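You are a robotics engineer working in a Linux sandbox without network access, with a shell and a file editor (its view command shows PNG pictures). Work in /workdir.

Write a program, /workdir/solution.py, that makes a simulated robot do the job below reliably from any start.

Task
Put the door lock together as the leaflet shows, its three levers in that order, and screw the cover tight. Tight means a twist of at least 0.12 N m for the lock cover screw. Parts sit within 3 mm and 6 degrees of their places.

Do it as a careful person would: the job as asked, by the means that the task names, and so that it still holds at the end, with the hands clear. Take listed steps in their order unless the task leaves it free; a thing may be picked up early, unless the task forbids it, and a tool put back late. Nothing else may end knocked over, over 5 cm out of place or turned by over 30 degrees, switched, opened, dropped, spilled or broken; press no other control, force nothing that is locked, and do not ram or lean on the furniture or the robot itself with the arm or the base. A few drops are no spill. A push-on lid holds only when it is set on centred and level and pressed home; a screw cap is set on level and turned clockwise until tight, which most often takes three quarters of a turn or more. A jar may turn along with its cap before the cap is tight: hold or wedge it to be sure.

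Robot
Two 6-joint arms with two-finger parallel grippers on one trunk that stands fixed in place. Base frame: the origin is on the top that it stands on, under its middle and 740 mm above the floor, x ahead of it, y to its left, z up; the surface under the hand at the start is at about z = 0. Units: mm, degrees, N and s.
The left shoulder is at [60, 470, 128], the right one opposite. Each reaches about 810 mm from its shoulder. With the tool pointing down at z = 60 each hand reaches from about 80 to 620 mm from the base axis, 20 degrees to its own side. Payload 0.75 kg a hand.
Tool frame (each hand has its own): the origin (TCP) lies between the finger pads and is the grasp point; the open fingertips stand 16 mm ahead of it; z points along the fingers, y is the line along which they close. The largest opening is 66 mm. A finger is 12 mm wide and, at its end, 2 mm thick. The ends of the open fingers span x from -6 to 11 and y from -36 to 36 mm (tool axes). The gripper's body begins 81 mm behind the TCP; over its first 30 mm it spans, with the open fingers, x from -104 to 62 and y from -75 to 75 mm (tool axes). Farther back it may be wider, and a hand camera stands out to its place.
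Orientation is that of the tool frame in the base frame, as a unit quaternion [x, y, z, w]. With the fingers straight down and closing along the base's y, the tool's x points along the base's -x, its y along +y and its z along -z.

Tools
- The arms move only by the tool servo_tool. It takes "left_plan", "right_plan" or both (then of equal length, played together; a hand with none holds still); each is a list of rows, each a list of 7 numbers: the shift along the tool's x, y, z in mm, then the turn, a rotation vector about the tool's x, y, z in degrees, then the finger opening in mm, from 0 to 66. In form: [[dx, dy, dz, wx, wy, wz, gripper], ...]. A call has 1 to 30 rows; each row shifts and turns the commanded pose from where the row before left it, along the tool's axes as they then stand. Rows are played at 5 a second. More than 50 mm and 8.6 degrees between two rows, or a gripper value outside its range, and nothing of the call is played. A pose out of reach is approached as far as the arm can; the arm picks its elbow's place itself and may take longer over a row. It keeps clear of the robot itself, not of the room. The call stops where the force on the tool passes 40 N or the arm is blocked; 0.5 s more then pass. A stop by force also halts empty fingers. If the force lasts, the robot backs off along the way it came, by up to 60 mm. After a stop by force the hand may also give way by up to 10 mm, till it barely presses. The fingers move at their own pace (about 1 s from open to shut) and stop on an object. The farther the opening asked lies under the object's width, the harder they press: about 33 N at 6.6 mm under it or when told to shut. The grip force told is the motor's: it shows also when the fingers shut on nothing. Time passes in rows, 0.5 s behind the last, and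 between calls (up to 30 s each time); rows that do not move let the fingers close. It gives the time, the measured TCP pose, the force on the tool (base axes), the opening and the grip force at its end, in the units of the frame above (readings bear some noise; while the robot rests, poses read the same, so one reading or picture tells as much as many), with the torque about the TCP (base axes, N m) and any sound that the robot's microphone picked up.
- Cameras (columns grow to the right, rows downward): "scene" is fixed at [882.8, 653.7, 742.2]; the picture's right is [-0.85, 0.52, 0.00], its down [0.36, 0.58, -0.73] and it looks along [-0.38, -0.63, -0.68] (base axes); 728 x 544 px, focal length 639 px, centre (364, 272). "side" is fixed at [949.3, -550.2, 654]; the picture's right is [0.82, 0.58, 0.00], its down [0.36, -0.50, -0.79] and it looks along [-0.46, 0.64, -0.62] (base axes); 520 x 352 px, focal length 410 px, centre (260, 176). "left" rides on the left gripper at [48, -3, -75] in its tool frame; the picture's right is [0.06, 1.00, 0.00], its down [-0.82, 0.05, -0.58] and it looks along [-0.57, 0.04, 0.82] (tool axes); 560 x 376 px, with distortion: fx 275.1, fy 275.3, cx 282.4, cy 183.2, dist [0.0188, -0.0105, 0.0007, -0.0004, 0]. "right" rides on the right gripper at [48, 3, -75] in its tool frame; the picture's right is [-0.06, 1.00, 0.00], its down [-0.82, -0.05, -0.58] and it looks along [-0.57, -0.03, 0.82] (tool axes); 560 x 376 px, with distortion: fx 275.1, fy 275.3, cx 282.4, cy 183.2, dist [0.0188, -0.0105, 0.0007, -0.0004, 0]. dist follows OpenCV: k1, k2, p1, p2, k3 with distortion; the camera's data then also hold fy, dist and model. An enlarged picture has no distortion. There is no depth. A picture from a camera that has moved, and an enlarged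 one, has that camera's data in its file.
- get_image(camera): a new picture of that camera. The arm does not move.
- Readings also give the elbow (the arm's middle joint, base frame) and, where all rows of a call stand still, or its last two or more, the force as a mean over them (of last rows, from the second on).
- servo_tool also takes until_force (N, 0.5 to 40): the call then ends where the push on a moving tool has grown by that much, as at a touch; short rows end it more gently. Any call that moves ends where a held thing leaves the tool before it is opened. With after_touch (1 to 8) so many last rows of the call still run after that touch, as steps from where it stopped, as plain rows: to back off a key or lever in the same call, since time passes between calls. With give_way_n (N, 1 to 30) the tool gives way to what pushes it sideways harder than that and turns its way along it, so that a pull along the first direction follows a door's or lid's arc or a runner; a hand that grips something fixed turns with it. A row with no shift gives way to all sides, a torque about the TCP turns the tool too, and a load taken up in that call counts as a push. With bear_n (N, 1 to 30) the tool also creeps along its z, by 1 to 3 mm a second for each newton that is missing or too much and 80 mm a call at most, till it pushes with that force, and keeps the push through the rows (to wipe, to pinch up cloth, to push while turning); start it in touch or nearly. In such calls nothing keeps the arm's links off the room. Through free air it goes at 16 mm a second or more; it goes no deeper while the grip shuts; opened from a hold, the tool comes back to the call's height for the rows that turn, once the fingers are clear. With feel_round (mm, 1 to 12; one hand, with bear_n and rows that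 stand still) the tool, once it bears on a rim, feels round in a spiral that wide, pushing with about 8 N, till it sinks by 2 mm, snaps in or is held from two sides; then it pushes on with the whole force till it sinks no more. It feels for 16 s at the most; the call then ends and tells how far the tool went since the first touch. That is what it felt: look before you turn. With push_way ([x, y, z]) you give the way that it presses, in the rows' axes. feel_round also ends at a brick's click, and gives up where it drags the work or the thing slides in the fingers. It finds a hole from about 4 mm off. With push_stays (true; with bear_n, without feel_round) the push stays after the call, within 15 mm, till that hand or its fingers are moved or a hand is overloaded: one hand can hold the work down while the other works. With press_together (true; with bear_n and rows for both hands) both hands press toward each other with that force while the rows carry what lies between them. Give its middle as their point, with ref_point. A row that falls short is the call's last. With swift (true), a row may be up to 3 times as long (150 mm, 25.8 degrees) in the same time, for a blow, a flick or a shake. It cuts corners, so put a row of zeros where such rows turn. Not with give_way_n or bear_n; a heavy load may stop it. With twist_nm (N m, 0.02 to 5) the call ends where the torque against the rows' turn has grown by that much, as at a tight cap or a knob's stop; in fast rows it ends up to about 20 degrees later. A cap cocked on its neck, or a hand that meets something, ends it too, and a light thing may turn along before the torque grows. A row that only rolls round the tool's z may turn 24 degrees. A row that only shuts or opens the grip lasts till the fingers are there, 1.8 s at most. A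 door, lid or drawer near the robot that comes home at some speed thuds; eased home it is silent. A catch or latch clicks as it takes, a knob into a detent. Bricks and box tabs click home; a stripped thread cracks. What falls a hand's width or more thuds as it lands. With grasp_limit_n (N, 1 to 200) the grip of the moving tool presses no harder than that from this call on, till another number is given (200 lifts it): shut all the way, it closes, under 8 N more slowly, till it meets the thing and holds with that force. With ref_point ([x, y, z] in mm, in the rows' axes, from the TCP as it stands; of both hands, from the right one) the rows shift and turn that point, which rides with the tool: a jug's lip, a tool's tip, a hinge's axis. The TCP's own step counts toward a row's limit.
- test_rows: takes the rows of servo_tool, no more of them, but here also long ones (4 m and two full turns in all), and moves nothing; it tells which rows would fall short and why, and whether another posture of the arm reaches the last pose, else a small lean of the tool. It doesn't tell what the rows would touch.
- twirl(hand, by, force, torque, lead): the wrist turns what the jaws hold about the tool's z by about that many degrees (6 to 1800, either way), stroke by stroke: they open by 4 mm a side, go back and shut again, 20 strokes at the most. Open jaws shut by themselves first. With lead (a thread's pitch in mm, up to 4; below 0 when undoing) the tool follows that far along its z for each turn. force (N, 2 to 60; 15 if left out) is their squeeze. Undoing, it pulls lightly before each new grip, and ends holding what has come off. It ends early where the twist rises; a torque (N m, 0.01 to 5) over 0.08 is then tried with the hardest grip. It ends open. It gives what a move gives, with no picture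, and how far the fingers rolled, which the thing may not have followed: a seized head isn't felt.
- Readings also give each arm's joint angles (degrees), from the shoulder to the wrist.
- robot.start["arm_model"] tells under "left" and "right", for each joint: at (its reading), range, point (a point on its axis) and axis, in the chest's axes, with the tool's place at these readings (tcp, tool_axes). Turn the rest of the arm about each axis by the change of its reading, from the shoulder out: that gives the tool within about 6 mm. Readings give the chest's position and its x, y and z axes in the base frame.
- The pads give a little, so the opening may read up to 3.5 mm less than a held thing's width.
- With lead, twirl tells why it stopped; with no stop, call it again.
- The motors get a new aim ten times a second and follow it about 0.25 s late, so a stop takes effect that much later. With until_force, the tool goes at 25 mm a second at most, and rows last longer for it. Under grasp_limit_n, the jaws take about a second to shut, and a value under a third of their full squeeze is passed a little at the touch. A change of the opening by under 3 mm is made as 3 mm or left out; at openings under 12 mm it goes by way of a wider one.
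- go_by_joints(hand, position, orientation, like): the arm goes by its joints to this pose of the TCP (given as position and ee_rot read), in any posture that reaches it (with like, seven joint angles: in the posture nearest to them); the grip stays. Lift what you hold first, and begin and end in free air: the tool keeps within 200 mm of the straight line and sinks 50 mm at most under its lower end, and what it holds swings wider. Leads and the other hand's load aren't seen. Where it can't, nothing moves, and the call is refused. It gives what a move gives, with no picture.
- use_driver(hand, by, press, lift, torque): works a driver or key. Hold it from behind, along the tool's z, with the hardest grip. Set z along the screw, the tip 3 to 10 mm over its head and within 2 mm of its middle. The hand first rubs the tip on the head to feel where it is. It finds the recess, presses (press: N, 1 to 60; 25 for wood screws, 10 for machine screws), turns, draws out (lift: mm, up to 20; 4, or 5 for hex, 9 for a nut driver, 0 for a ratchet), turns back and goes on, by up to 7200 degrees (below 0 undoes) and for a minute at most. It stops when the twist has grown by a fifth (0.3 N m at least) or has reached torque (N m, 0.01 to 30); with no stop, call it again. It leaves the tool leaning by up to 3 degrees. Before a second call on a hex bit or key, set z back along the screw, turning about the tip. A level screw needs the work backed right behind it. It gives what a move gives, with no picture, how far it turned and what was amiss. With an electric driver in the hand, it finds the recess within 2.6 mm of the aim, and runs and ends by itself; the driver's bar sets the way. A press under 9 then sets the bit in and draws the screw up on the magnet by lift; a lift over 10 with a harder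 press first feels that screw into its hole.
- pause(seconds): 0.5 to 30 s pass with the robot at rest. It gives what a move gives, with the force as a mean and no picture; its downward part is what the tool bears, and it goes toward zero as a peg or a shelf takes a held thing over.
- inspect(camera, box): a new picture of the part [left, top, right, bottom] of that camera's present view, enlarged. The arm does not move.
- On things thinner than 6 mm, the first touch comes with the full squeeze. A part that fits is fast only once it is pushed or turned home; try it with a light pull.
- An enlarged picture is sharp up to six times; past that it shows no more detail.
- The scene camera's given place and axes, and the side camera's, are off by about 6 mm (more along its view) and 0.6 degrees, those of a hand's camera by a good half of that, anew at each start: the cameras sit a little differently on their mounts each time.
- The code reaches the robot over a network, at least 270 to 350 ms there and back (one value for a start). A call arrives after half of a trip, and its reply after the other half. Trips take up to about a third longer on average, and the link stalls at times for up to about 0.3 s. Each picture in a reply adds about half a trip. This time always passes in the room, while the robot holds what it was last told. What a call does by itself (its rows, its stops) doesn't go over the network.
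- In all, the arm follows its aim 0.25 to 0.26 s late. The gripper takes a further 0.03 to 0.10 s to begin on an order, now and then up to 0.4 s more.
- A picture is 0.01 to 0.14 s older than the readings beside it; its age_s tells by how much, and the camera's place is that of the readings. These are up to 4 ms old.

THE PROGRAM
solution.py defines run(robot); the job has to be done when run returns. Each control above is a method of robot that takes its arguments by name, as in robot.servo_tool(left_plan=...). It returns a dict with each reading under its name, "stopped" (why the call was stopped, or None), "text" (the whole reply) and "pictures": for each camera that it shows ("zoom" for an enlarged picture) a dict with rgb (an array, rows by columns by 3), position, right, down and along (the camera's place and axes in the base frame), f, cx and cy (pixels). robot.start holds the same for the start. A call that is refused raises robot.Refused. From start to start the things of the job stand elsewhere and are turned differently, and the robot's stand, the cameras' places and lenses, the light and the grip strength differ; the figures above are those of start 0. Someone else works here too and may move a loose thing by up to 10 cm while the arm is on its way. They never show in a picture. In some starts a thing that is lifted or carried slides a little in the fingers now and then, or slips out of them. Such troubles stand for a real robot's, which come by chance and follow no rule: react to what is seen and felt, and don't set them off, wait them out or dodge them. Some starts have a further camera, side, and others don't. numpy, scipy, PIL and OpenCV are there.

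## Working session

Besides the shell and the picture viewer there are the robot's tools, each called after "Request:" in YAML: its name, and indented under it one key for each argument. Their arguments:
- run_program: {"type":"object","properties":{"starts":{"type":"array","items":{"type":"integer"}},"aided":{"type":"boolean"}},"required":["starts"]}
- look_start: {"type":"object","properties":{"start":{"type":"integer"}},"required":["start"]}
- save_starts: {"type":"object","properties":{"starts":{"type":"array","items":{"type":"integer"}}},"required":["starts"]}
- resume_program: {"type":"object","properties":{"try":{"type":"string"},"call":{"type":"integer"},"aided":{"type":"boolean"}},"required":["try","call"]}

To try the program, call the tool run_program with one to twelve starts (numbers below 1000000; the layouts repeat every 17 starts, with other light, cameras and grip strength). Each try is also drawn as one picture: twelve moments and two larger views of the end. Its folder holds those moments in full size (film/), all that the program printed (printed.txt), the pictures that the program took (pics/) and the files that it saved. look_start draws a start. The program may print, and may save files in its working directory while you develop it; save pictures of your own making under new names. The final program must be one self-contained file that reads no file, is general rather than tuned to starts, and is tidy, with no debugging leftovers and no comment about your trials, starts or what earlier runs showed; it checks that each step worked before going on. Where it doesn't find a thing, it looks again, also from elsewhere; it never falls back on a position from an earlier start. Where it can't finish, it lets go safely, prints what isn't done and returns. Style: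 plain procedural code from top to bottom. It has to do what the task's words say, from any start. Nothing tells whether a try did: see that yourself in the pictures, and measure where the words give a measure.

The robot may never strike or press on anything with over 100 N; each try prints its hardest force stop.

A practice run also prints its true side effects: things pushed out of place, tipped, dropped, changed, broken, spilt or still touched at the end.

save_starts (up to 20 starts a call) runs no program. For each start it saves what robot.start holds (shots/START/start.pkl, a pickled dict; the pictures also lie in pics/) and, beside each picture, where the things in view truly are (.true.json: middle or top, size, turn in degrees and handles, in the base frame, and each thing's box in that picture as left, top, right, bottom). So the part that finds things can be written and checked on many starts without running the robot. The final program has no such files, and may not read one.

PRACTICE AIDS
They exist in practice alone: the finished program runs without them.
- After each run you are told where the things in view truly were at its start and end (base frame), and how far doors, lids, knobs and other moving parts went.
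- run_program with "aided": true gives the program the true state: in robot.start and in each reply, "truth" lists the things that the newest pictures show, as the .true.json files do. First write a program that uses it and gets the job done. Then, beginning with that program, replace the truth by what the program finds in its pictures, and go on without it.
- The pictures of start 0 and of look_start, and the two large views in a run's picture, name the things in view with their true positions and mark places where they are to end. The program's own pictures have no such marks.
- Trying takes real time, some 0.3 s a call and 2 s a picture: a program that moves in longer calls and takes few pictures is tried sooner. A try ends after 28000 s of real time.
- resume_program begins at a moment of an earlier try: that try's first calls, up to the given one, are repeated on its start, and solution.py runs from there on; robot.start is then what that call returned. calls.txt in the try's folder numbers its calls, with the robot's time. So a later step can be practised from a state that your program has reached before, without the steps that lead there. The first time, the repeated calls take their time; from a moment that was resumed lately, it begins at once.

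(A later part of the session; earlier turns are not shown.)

```bash
cd /workdir; cat src/45_search.py src/50_belief.py src/60_arm.py src/70_look.py
```

```text
# ---------------------------------------------------------------- searching a level plane


def ramp(values, low, high):
    return np.clip((values - low) / (high - low), 0, 1)


def suits(colour, flat):
    """How well each cell of a flattened picture goes with a colour, from 0 to 1."""
    if colour.startswith("not "):
        return 1 - suits(colour[4:], flat)
    light, red, yellow = np.moveaxis(flat["tone"], -1, 0)
    copper = ramp(red - 0.3 * yellow, 0.1, 0.2)
    if colour == "steel":
        wide, narrow = (cv2.getStructuringElement(cv2.MORPH_ELLIPSE, (2 * round(mm / flat["grain"]) + 1,) * 2) for mm in (1.8, 0.9))
        glitter = cv2.morphologyEx(np.ascontiguousarray(light), cv2.MORPH_TOPHAT, wide) * ramp(-yellow, -0.3, -0.2)
        return cv2.morphologyEx(ramp(glitter, 0.03, 0.15), cv2.MORPH_CLOSE, narrow)
    return {"brass": ramp(yellow, 0.3, 0.46) * (1 - copper), "copper": copper, "blue": ramp(-yellow, 0.12, 0.26),
            "wood": ramp(yellow, 0.07, 0.15) * ramp(-yellow, -0.48, -0.36), "grey": ramp(-np.abs(yellow), -0.15, -0.07)}[colour]


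def cover_up(mask, view, model, T):
    for body in model["bodies"]:
        cv2.fillConvexPoly(mask, cv2.convexHull(project(view, apply(T, body)).clip(-9000, 9000).round().astype(np.int32)), 0)


def open_sight(view, others=()):
    """1 where the picture is covered neither by the hands nor by these placed models."""
    mask = np.ones(view["rgb"].shape[:2], np.float32)
    for model, T in [(model, view["pose"] @ pose) for model, pose in view["blinds"]] + list(others):
        cover_up(mask, view, model, T)
    return cv2.erode(mask, np.ones((5, 5)))


def flatten(view, middle, reach, grain, others=()):
    """The picture laid onto the level plane through middle."""
    n = int(reach / grain)
    steps = np.arange(-n, n + 1) * grain
    x, y = np.meshgrid(middle[0] + steps, middle[1] + steps)
    pixels = project(view, np.stack([x, y, np.full_like(x, middle[2])], -1))
    blur = 0.4 * grain * scale_at(view, middle)
    tone = sample(cv2.GaussianBlur(view["tone"], (0, 0), max(blur, 0.3)), pixels)
    valid = inside(view, pixels) & (sample(open_sight(view, others), pixels) > 0.99)
    valid = cv2.erode(valid.astype(np.uint8), np.ones((3, 3))) > 0
    return dict(view=view, middle=np.asarray(middle, float), n=n, grain=grain, tone=tone, valid=valid)


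def edge_maps(flat):
    """How clear an edge each cell holds, in eight directions."""
    gx, gy = (cv2.Sobel(flat["tone"], cv2.CV_32F, k, 1 - k, scale=0.25) for k in (1, 0))
    xx, xy, yy = ((a * b).sum(2) for a, b in ((gx, gx), (gx, gy), (gy, gy)))
    power, way = np.hypot(xx - yy, 2 * xy), np.arctan2(2 * xy, xx - yy)
    clear = power / (power + 0.13 ** 2) * flat["valid"]
    maps = np.array([cv2.GaussianBlur(cv2.dilate(clear * np.cos(way - k * np.pi / 4).clip(0) ** 2, np.ones((2, 2))),
                                      (0, 0), 0.7) for k in range(8)], np.float32)
    maps -= 0.6 * np.array([cv2.blur(m, (9, 9)) for m in maps])
    maps[:, ~flat["valid"]] = 0.08
    return maps


def cells_of(flat, points):
    eye = flat["view"]["pose"][:3, 3]
    cast = eye + (points - eye) * ((flat["middle"][2] - eye[2]) / (points[:, 2:] - eye[2]))
    return (cast[:, :2] - flat["middle"][:2]) / flat["grain"] + flat["n"]


def sweep(flat, name, poses, reach, keep=4, edges=True):
    """Slide a thing over the plane in each of the poses, scoring edges and colours; the best (score, pose) pairs."""
    model, r = MODELS[name], int(reach / flat["grain"])
    maps = list(edge_maps(flat)) if edges else []
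    maps += [np.where(flat["valid"], suits(colour, flat), 0.3 * edges) for colour, _ in PAINT[name]]
    maps = np.pad(np.array(maps, np.float32), ((0, 0), (r, r), (r, r)), constant_values=0.08)
    eye, found = flat["view"]["pose"][:3, 3], []
    for T in poses:
        groups = [(np.full(len(points), 8 * edges + k), cells_of(flat, apply(T, points)), 0.5 / len(PAINT[name]))
                  for k, (_, points) in enumerate(PAINT[name])]
        if edges:
            local_eye = apply(inv(T), eye)
            seen = facing(model, local_eye)
            total = np.cumsum(model["weight"][seen])
            seen = seen[np.unique(np.searchsorted(total, (np.arange(220) + 0.5) / 220 * total[-1]))]
            seen = seen[~hidden(model, model["points"][seen], local_eye)]
            cells = cells_of(flat, apply(T, model["points"][seen]))
            run = cells_of(flat, apply(T, model["points"][seen] + 0.1 * model["along"][seen])) - cells
            groups.append((np.round(np.arctan2(run[:, 0], -run[:, 1]) / (np.pi / 8)).astype(int) % 8, cells + 0.5, 1))
        score = np.zeros((2 * r + 1, 2 * r + 1), np.float32)
        for layers, cells, share in groups:
            part = np.zeros_like(score)
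            for k, (i, j) in zip(layers.tolist(), cells.round().astype(int).clip(0, 2 * flat["n"]).tolist()):
                part += maps[k, j:j + 2 * r + 1, i:i + 2 * r + 1]
            score += part * (share / max(len(layers), 1))
        for _ in range(keep if not edges else 2):
            _, best, _, (i, j) = cv2.minMaxLoc(score)
            found.append((best, shift((i - r) * flat["grain"], (j - r) * flat["grain"], 0) @ T))
            cv2.circle(score, (i, j), 6, -9, -1)
    return distinct(found, keep, 5 * flat["grain"], 14 if edges else 360)


def distinct(found, keep, mm, degrees):
    out = []
    for item in sorted(found, key=lambda item: -item[0]):
        if not any(norm(item[1][:3, 3] - other[1][:3, 3]) < mm and near(item[1], other[1], mm, degrees) for other in out):
            out.append(item)
            if len(out) == keep:
                break
    return out


def painted(name, T, view):
    """How well the picture's colours go with a thing at T, from 0 to 1."""
    if name in SCREWS:
        return 1.0
    flat, shares = flatten(view, apply(T, MIDDLES[name]), 1.3 * SIZES[name] + 15, max(SIZES[name] / 60, 0.45)), []
    for colour, points in PAINT[name]:
        points = apply(T, points)[inside(view, project(view, apply(T, points)))]
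        if len(points):
            shares.append(sample(suits(colour, flat), cells_of(flat, points)).mean())
    return float(np.mean(shares)) if shares else 0.0


def gleam(name, T, view):
    """How well a screw's outline at T holds the glitter around it, from 0 to 1."""
    flat = flatten(view, apply(T, MIDDLES[name]), 20, 0.3)
    mask = np.zeros(flat["valid"].shape, np.uint8)
    for body in MODELS[name]["bodies"]:
        cv2.fillConvexPoly(mask, cv2.convexHull(cells_of(flat, apply(T, body)).round().astype(np.int32)), 1)
    away, glitter = 0.3 * cv2.distanceTransform(1 - mask, cv2.DIST_L2, 3), suits("steel", flat) * flat["valid"]
    area = max((mask * flat["valid"]).sum(), 0.6 * mask.sum(), 1)
    return float(np.clip((glitter[away == 0].sum() - glitter[(away > 0.7) & (away < 6)].sum()) / area, 0, 1))
# ---------------------------------------------------------------- the arms' geometry

HANDS = ("left", "right")
TIP = shift(3.5, 0, 16)
LIMITS = np.array([[-170, -100, 5, -170, -100, -172], [170, 66, 174, 170, 122, 172]])
UPPER, FORE, WRIST = (60, 0, 300), 300, 199.7

now = {}          # the robot, its last reading and the covariance of all that is believed
state = {}        # believed poses of things and cameras, and the arms' joint errors
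slots = {}        # where each entry of state sits in the covariance
carrier = {}      # the hand or thing that a thing rides on; its pose is then in that frame
shoulder, joints, opening = {}, {}, {}
command, bias, doubt = {}, {}, {}    # per joint: its present aim, the middle of its dead band and that middle's variance


class Trouble(Exception):
    """A step did not go as it should."""


def links(hand, q):
    """Frames of the elbow, the wrist and the point between the fingertips."""
    elbow = shoulder[hand] @ rz(q[0]) @ ry(q[1]) @ shift(*UPPER) @ ry(q[2])
    wrist = elbow @ shift(0, 0, FORE) @ rz(q[3]) @ ry(q[4])
    return elbow, wrist, wrist @ shift(0, 0, WRIST) @ rz(q[5]) @ TIP


def solve(hand, T):
    """The joint angles, elbow up, that put the fingertips at T, or at each pose of a stack; nan beyond reach."""
    T = inv(shoulder[hand]) @ T @ inv(TIP)
    x, y, z = np.moveaxis(T[..., :3, 3] - WRIST * T[..., :3, 2], -1, 0)
    upper, span, crook = norm(UPPER), np.sqrt(x * x + y * y + z * z), np.arctan2(UPPER[0], UPPER[2])
    span = np.where((span > 60) & (span < upper + FORE), span, np.nan)
    pitch = np.arctan2(np.hypot(x, y), z) - np.arccos((upper ** 2 + span ** 2 - FORE ** 2) / (2 * upper * span))
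    bend, yaw = np.arccos((span ** 2 - upper ** 2 - FORE ** 2) / (2 * upper * FORE)), np.arctan2(y, x)
    c, s, u, v = np.cos(pitch + bend), np.sin(pitch + bend), np.cos(yaw), np.sin(yaw)
    M = np.moveaxis(np.array([[c * u, c * v, -s], [-v, u, 0 * u], [s * u, s * v, c]]), (0, 1), (-2, -1)) @ T[..., :3, :3]
    return np.degrees(np.stack([yaw, pitch - crook, bend + crook, np.arctan2(M[..., 1, 2], M[..., 0, 2]),
                                np.arccos(M[..., 2, 2].clip(-1, 1)), np.arctan2(M[..., 2, 1], -M[..., 2, 0])], -1))


def wrist_of(T):
    return (T @ inv(TIP) @ shift(0, 0, -WRIST))[..., :3, 3]


def sag(q):
    """How far each joint's command lies from where gravity lets it rest."""
    upper, fore = np.sin(np.radians(q[1] + 11)), np.sin(np.radians(q[1] + q[2]))
    tool = np.sin(np.radians(q[1] + q[2] + q[4] * np.cos(np.radians(q[3]))))
    return np.array([0, -1.45 * upper - 0.45 * fore - 0.4 * tool, -0.55 * fore - 0.4 * tool, 0, -0.4 * tool, 0])


def joint_errors(hand, q, s=state):
    steady, flex, passing = s[hand].reshape(3, 6)
    return steady + flex * sag(q) + passing


def tip(hand, s=state):
    return links(hand, joints[hand] + joint_errors(hand, joints[hand], s))[2]


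def readings_for(hand, T):
    """What the joints have to read for the fingertips to be truly at T, or nearly so at the end of their reach."""
    inward = unit(shoulder[hand][:3, 3] - apply(T, (0, 0, -WRIST)))
    for mm in range(0, 30, 3):
        q = solve(hand, shift(*inward * mm) @ T)
        if q[2] > 20:
            return q - joint_errors(hand, q - joint_errors(hand, q))
    raise Trouble("the %s hand cannot reach that far" % hand)


def place(name, s=state):
    """The pose of a hand, camera or thing in the base frame."""
    if name is None:
        return np.eye(4)
    return tip(name, s) if name in HANDS else place(carrier.get(name), s) @ s[name]


def chain(name):
    return [] if name is None else [name] + chain(carrier.get(name))


def believe(name, value, spread, on=None):
    """Start afresh on one entry; spread is a list of standard deviations or a covariance."""
    spread = np.asarray(spread, float)
    if name not in slots:
        slots[name] = len(now["cov"]) + np.arange(len(spread))
        now["cov"] = np.pad(now["cov"], (0, len(spread)))
    now["cov"][slots[name]] = now["cov"][:, slots[name]] = 0
    state[name], carrier[name] = value, on
    loosen(name, spread)


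def loosen(name, spread):
    spread = np.asarray(spread, float)
    now["cov"][np.ix_(slots[name], slots[name])] += spread if spread.ndim == 2 else np.diag(spread ** 2)


def forget(name):
    state.pop(name, None)
    carrier.pop(name, None)
    now["home"].discard(name)


def stepped(value, step):
    return nudged(value, step) if value.ndim == 2 else value + step


def slopes(function, names, s=state):
    """How the pose function(s) moves with every believed number."""
    H, base = np.zeros((6, len(now["cov"]))), function(s)
    for name in set(names):
        for column, step in zip(slots[name], 0.01 * np.eye(len(slots[name]))):
            H[:, column] = gap(base, function({**s, name: stepped(s[name], step)})) * 100
    return H


def spread_of(name, within=None):
    """The covariance of a pose relative to another frame, in the base axes."""
    outer = place(within)
    H = slopes(lambda s: outer @ inv(place(within, s)) @ place(name, s), chain(name) + chain(within))
    return H @ now["cov"] @ H.T


def hand_over(name, to):
    """Let a thing ride on another frame from now on."""
    def relative(s):
        return inv(place(to, s)) @ place(name, s)
    H = slopes(relative, chain(name) + chain(to))
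    rows = H @ now["cov"]
    now["cov"][slots[name]], now["cov"][:, slots[name]] = rows, rows.T
    now["cov"][np.ix_(slots[name], slots[name])] = rows @ H.T
    state[name], carrier[name] = relative(state), to


def learn(function, names, measured, info):
    """Take in that the pose function(state) was measured, with this information matrix."""
    cov, start = now["cov"], dict(state)
    change = np.zeros(len(cov))
    for _ in range(3):
        H = slopes(function, names)
        gain = cov @ H.T @ np.linalg.solve(np.eye(6) + info @ H @ cov @ H.T, info)
        last, change = change, gain @ (gap(function(state), measured) + H @ change)
        state.update({name: stepped(value, change[slots[name]]) for name, value in start.items()})
        if np.abs(change - last).max() < 1:
            break
    cov = cov - gain @ H @ cov
    now["cov"] = (cov + cov.T) / 2
# ---------------------------------------------------------------- moving the arms

FRICTION = np.array([0.17, 0.75, 0.5, 0.16, 0.22, 0.32])
SCATTER = np.array([0.07, 0.15, 0.25, 0.17, 0.17, 0.25])
PASSING = np.array([0.1, 0.12, 0.12, 0.2, 0.2, 0.2])
MOUNTS = {"left": (47.9, -2.78, -75.1, -28.03, -26.46, 83.61), "right": (47.95, 2.76, -75.2, -26.84, -28.51, 90.22)}


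def read_tip(reading, hand):
    return frame(Rotation.from_quat(reading[hand + "_ee_rot"]).as_matrix(), reading[hand + "_position"]) @ TIP


def take_reading(reading):
    now["reading"] = reading
    for hand in HANDS:
        q = solve(hand, read_tip(reading, hand))
        if np.isnan(q).any():
            q = np.delete(reading[hand + "_joint angles"], 2) * ((-1, 1, 1, -1, 1, -1) if hand == "left" else 1)
        kept = np.exp(-max(norm(q - joints.get(hand, q)) - 0.2, 0) / 60)
        passing = slots[hand][12:]
        now["cov"][passing] *= kept
        now["cov"][:, passing] *= kept
        now["cov"][passing, passing] += (1 - kept ** 2) * PASSING ** 2
        state[hand] = state[hand] * np.repeat([1, 1, kept], 6)
        joints[hand] = q
    return reading


def wake(robot):
    for table in (now, state, slots, carrier, joints):
        table.clear()
    now.update(robot=robot, cov=np.zeros((0, 0)), cast={}, lenses={}, witnesses=set(),
               missed={}, mistaken={}, fumbles={}, hemmed=set(), home=set(), tight=set())
    chest = frame(Rotation.from_matrix(np.transpose(robot.start["chest axes"])).as_matrix(), robot.start["chest position"])
    for hand, side in zip(HANDS, (1, -1)):
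        shoulder[hand] = shift(*chest[:3, 3].round()) @ rz(round(heading(chest[:3, 0]))) @ shift(60, 470 * side, 0)
        opening[hand], bias[hand] = 66, np.zeros(6)
        believe(hand, np.zeros(18), np.r_[1, 1, 1, 3, 3, 3, np.full(6, 0.6), PASSING])
    take_reading(robot.start)
    for hand in HANDS:
        lose_track(hand)
    for camera, picture in robot.start["pictures"].items():
        view = view_of(picture)
        pose, tone = view["pose"], view["tone"].reshape(-1, 3)
        now["lenses"][camera] = {key: view[key] for key in ("f", "centre", "size")}
        now["cast"][camera] = np.median(tone[(np.abs(tone[:, 2] - 0.03) < 0.13) & (tone[:, 0] > 4.6)], axis=0) * (0, 1, 1)
        if camera in HANDS:
            mount = inv(TIP) @ nudged(np.eye(4), np.array(MOUNTS[camera]))
            believe(camera + " camera", mount, (4, 3, 5, 0.35, 0.35, 0.35), on=camera)
        else:
            sight = np.r_[12 * pose[:3, 2], 0, 0, 0]
            believe(camera + " camera", pose, np.outer(sight, sight) + inv(stiffness(6, 0.6)))


def row(A, B, width):
    step = inv(A @ inv(TIP)) @ B @ inv(TIP)
    return np.r_[step[:3, 3], turn_of(step), width].round(6).tolist()


def between(A, B, mm, degrees):
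    """Poses in even steps from A, which is left out, to B."""
    step = gap(A, B)
    n = int(max(1, np.ceil(norm(step[:3]) / mm), np.ceil(norm(step[3:]) / degrees)))
    return [nudged(A, step * k / n) for k in range(1, n + 1)]


def lose_track(hand):
    """After a call that chose its own way, the joints are taken to rest in the middle of their dead bands."""
    command[hand], doubt[hand] = joints[hand] + sag(joints[hand]) + bias[hand], np.ones(6)


def send(hand, aims, rest=1, degrees=8.3):
    """Play the rows that take the joints' aims through these values."""
    poses = [links(hand, command[hand])[2]]
    for aim in aims:
        poses += between(poses[-1], links(hand, aim)[2], 44, degrees)
    rows = [row(A, B, opening[hand]) for A, B in zip(poses, poses[1:] + poses[-1:] * rest)]
    for first in range(0, len(rows), 30):
        reading = take_reading(now["robot"].servo_tool(**{hand + "_plan": rows[first:first + 30]}))
        if reading["stopped"]:
            lose_track(hand)
            raise Trouble("the %s arm was stopped: %s" % (hand, reading["stopped"]))
    command[hand] = aims[-1] if len(aims) else command[hand]
    return reading


def lead_of(hand):
    """How far each joint's aim lies ahead of the joint, gravity apart."""
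    return command[hand] - joints[hand] - sag(joints[hand]) - bias[hand]


def play(hand, path, width=None, rest=1, free=True):
    """Lead the joint readings along the path, making up for sag and for the friction of joints that turn round."""
    opening[hand] = opening[hand] if width is None else width
    start = anchor = joints[hand]
    lead, aims = lead_of(hand).clip(-FRICTION, FRICTION), []
    for q in path:
        going = np.abs(q - anchor) > 0.03
        lead = np.where(going, np.sign(q - anchor) * FRICTION, lead)
        anchor = np.where(going, q, anchor)
        aims.append(q + sag(q) + bias[hand] + lead)
    reading = send(hand, aims, rest)
    if free and aims:
        doubt[hand] = doubt[hand] + (0.3 * SCATTER) ** 2 + (0.01 * norm(anchor - start)) ** 2
        gain = np.where(anchor != start, doubt[hand] / (doubt[hand] + SCATTER ** 2), 0)
        bias[hand], doubt[hand] = bias[hand] + gain * (lead_of(hand) - lead), doubt[hand] * (1 - gain)
    return reading


def glide(hand, T, mm=25, **options):
    """Go straight to T, this many mm a row."""
    return play(hand, [readings_for(hand, pose) for pose in between(tip(hand), T, mm, max(mm / 4, 3))], **options)


def joint_path(hand, start, end):
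    for n in itertools.count(max(1, int(np.abs(end - start).max() / 8))):
        path = np.linspace(start, end, n + 1)
        poses = [links(hand, q)[2] for q in path]
        if all(near(A, B, 34, 7.6) for A, B in zip(poses, poses[1:])):
            return list(path[1:])


def settle(hand, T, across, height, degrees=1.0, tries=8, free=True):
    """The joints stick and slip: go for T again until the fingertips are there within these bounds, or bear on something."""
    unloaded = bias[hand]
    for left in range(tries, -1, -1):
        off = gap(tip(hand), T)
        ease = 1 if left > tries / 2 else 1.5
        if norm(off[:2]) < across * ease and abs(off[2]) < height * ease and norm(off[3:]) < degrees * ease:
            return True
        if left < tries and off[2] < 0 and now["reading"][hand + "_contact_force"][2] > np.interp(off[2], (-1.5, 0), (13, 20)):
            bias[hand] = unloaded
            relax(hand)
            break
        if left:
            glide(hand, T, 10, free=free)
    return False


def relax(hand):
    """Stop pressing: aim each joint at where it is."""
    send(hand, [joints[hand] + sag(joints[hand]) + bias[hand]])


def set_fingers(hand, width, rest=2):
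    return play(hand, [], width, rest)[hand + "_gripper_width"]
# ---------------------------------------------------------------- looking


def width_of(hand):
    return round(max(now["reading"][hand + "_gripper_width"], 0) * 2) / 2


def lens(camera):
    """The camera's whole view, as believed, without a picture."""
    return dict(now["lenses"][camera], pose=place(camera + " camera"))


def zoom(camera, points, margin=0.0):
    """An enlarged picture that holds these points and margin mm around them."""
    full, points = lens(camera), np.reshape(points, (-1, 3))
    pixels = project(full, points).clip(0, full["size"])
    border = margin * scale_at(full, points.mean(0))
    half = np.clip(((np.ptp(pixels, axis=0) + 2 * border) / full["size"]).max(), 1 / 6, 1) * full["size"] / 2
    middle = np.clip((pixels.min(0) + pixels.max(0)) / 2, half, full["size"] - half)
    corners = [int(v) for v in np.r_[middle - half, middle + half].round()]
    view = view_of(now["robot"].inspect(camera=camera, box=corners)["pictures"]["zoom"])
    view["camera"] = camera
    view["tone"] -= now["cast"][camera]
    return refresh(view)


def refresh(view):
    """Bring the view's pose, and the hands that may cover it, up to what is now believed."""
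    view["pose"] = place(view["camera"] + " camera")
    view["blinds"] = [(silhouette(width_of(hand), hand == view["camera"]), inv(view["pose"]) @ tip(hand)) for hand in HANDS]
    return view


def corners_of(name, T=None):
    return apply(place(name) if T is None else T, MODELS[name]["corners"])


def radius_of(name):
    return norm(MODELS[name]["corners"], axis=1).max()


def things():
    return [name for name in MODELS if name in state]


def closed():
    return "cover" in now["home"]


def whole(name):
    """What has moved when this thing is not where it was."""
    return "case" if name == "cover" and closed() else name


def over(name, point):
    """Whether a point is over the plate of a board, the case or the cover."""
    return name in state and bool((np.abs(apply(inv(place(name)), point)[:2]) < MODELS[name]["boxes"][0][1][:2]).all())


def lift_of(name):
    """How far a thing's lowest corner is above the bench, a board or the closed case."""
    point, plates = apply(place(name), MIDDLES[name]), FURNITURE[:3] + ["cover"] * closed()
    tops = [place(plate)[2, 3] + MODELS[plate]["boxes"][0][1][2] for plate in plates if over(plate, point)]
    return corners_of(name)[:, 2].min() - max(tops, default=0)


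def neighbours(name, T=None):
    """The other things close enough to hide some of this one, were it at T with all that rides on it."""
    T = place(name) if T is None else T
    poses = {other: T @ state[other] if carrier[other] == name else place(other)
             for other in things() if other not in (name, "leaflet") and not (closed() and other in PARTS[:7])}
    return [(dict(MODELS[other], margin=0.5) if carrier[other] in HANDS else MODELS[other], pose)
            for other, pose in poses.items() if norm(pose[:2, 3] - T[:2, 3]) < radius_of(name) + radius_of(other) + 30]


def lay_flat(name):
    """A lever's tilt is hard to see, but one that is borne under its middle lies flat."""
    T = place(name)
    column = apply(T, MIDDLES[name]) * (1, 1, 0) + np.outer(np.arange(0, 48, 0.5), UP)
    filled = [depth_in(MODELS[board]["solids"], apply(inv(place(board)), column)) > -0.25 for board in FURNITURE[1:3] if board in state]
    middle = column[np.flatnonzero(np.any(filled, axis=0)).max(initial=0)] + MIDDLES[name]
    flat = shift(*middle) @ swing(T[:3, 2], UP * np.sign(T[2, 2])) @ frame(T[:3, :3]) @ shift(*-MIDDLES[name])
    if near(T, flat, 7, 16) and height_of(name, shift(0, 0, 1) @ flat) > -2:
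        learn(lambda s: s[name], [name], flat, np.diag([0, 0, 1, 0.5, 0.5, 0]))


def accept(name, view, T, info):
    """Enter the pose at which a view shows a thing; one that is far from the belief has been moved."""
    camera, eye = view["camera"] + " camera", view["pose"]
    depth = np.r_[T[:3, 3] - eye[:3, 3], 0, 0, 0] * (0.004 + 0.25 / SIZES[name])
    flaws = (np.outer(depth, depth) + inv(stiffness(0.06, max(0.15, 10 / SIZES[name])))) * (400 if name == "leaflet" else 1)
    info, step = np.linalg.solve(np.eye(6) + info @ flaws, info), gap(place(name), T)
    surprise = step @ np.linalg.solve(np.eye(6) + info @ spread_of(name, camera), info @ step)
    if surprise > 30:
        loosen(whole(name), adrift(whole(name), norm(step[:3]) + 0.3, norm(step[3:]) + 0.3))
        # Furniture stays level, so a tilt is the arm's error.
        if whole(name) in FURNITURE and view["camera"] in HANDS:
            loosen(view["camera"], np.repeat([0.3, 0, 0], 6) * norm(step[3:5]))
    learn(lambda s: eye @ inv(place(camera, s)) @ place(name, s), chain(name) + chain(camera), T, info)
    # A small thing's distance is hard to see, but a loose one rests on what is under it.
    if SIZES[name] < 20 and view["camera"] in HANDS and carrier[name] is None and abs(lift_of(name)) < 3:
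        learn(lambda s: s[name], [name], shift(0, 0, -lift_of(name)) @ state[name], np.diag([0, 0, 3, 0, 0, 0]))
    if name in LEVERS and view["camera"] in HANDS and carrier[name] is None and not over("case", T[:3, 3]):
        lay_flat(name)
    refresh(view)
    return surprise


def match(name, view, T, cov, others, guesses):
    """The best fit of a thing whose pose is known to this covariance: support, edge length, pose and information."""
    model, radius = MODELS[name], radius_of(name)
    prior = inv(4 * cov + inv(stiffness(0.5, 0.5)))
    sight = unit(T[:3, 3] - view["pose"][:3, 3])
    across, turning = np.trace(cov[:3, :3]) - sight @ cov[:3, :3] @ sight, np.sqrt(np.trace(cov[3:, 3:]))
    doubt = 2.5 * np.hypot(np.sqrt(max(across, 0)), np.radians(turning) * radius / 2)
    grain = float(np.clip(radius / 50, 0.35, 1.5))
    starts = [(T, float(np.clip(doubt / 2, grain / 2, 2 * grain)))]
    starts += [(pose, grain) for pose in guesses]
    if doubt > 3 * grain:
        starts.append((T, grain / 2))
        middle, stride = apply(T, model["points"].mean(0)), np.degrees(2.5 * grain / radius)
        count = int(min(2.5 * np.sqrt(cov[5, 5]), 24) / stride + 0.5)
        reach = min(doubt, 45)
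        poses = [nudged(T, np.r_[0, 0, 0, 0, 0, k * stride]) for k in range(-count, count + 1)]
        flat = flatten(view, middle, 1.3 * radius + reach, grain)
        starts += [(pose, 2 * grain) for _, pose in sweep(flat, name, poses, reach, keep=3)]
    fits = [fit_thing(name, pose, view, prior, spread, others, T) for pose, spread in starts]
    return max(fits, key=lambda item: item[0] + 0.02 * (item is fits[0]))


def observe(name, view, least=0.5, astray=np.zeros(6)):
    """Bring a thing's pose up to date from a view, allowing for it to be astray. Tells whether the view shows it."""
    name = "cover" if name == "case" and closed() and view["camera"] in HANDS else name
    cov = spread_of(name, view["camera"] + " camera") + np.diag(np.square(astray))
    in_seat = name in PLAY and carrier[name] == "case" and view["camera"] in HANDS and seat_error(name)[0] < 9
    guesses = [place("case") @ nearest_seat(name) @ way for way in PLAY[name]] if in_seat else []
    share, length, T, info = match(name, view, place(name), cov, neighbours(name), guesses)
    if share < least or length < max(min(120, 4 * SIZES[name]), min(20, 1.5 * SIZES[name]) * scale_at(view, T[:3, 3])):
        return False
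    accept(name, view, T, info)
    return True


def look_at(camera, name, least=0.5, astray=np.zeros(6)):
    """Observe a thing in a new picture; gives the view if it shows the thing."""
    margin = 4 + 2.5 * np.sqrt(np.trace(spread_of(name, camera + " camera")[:3, :3]) + astray[0] ** 2)
    view = zoom(camera, corners_of(name), min(margin, 50))
    return view if observe(name, view, least, astray) else None


def adrift(name, mm, degrees):
    """How far a thing may be astray; furniture stays level."""
    return np.repeat([mm, degrees], 3) * ((1, 1, 0, 0, 0, 1) if name in FURNITURE else 1)


def calibrate_fingers(hand):
    """Find where the hand's camera sits relative to its fingertips."""
    camera = hand + " camera"
    for width in (66, 30):
        set_fingers(hand, width, 5)
        model = fingers(width_of(hand))
        view = zoom(hand, apply(tip(hand), [(0, y, -8) for y in (-width / 2, width / 2)]), 19)
        view.update(pose=state[camera], blinds=[])
        grid = itertools.product(range(-10, 11, 4), range(-10, 11, 4), range(-12, 13, 6)) if width == 66 else [(0, 0, 0)]
        fits = [fit(model, shift(*start), view, stiffness(6, 0.5), 2 if width == 66 else 0.7, anchor=np.eye(4))
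                for start in grid]
        T, info = max(fits, key=lambda item: support(model, item[0], view, slack=2)[0])
        if support(model, T, view)[0] > 0.4:
            learn(lambda s: view["pose"] @ inv(s[camera]), [camera], T, info)
    set_fingers(hand, 66)
```

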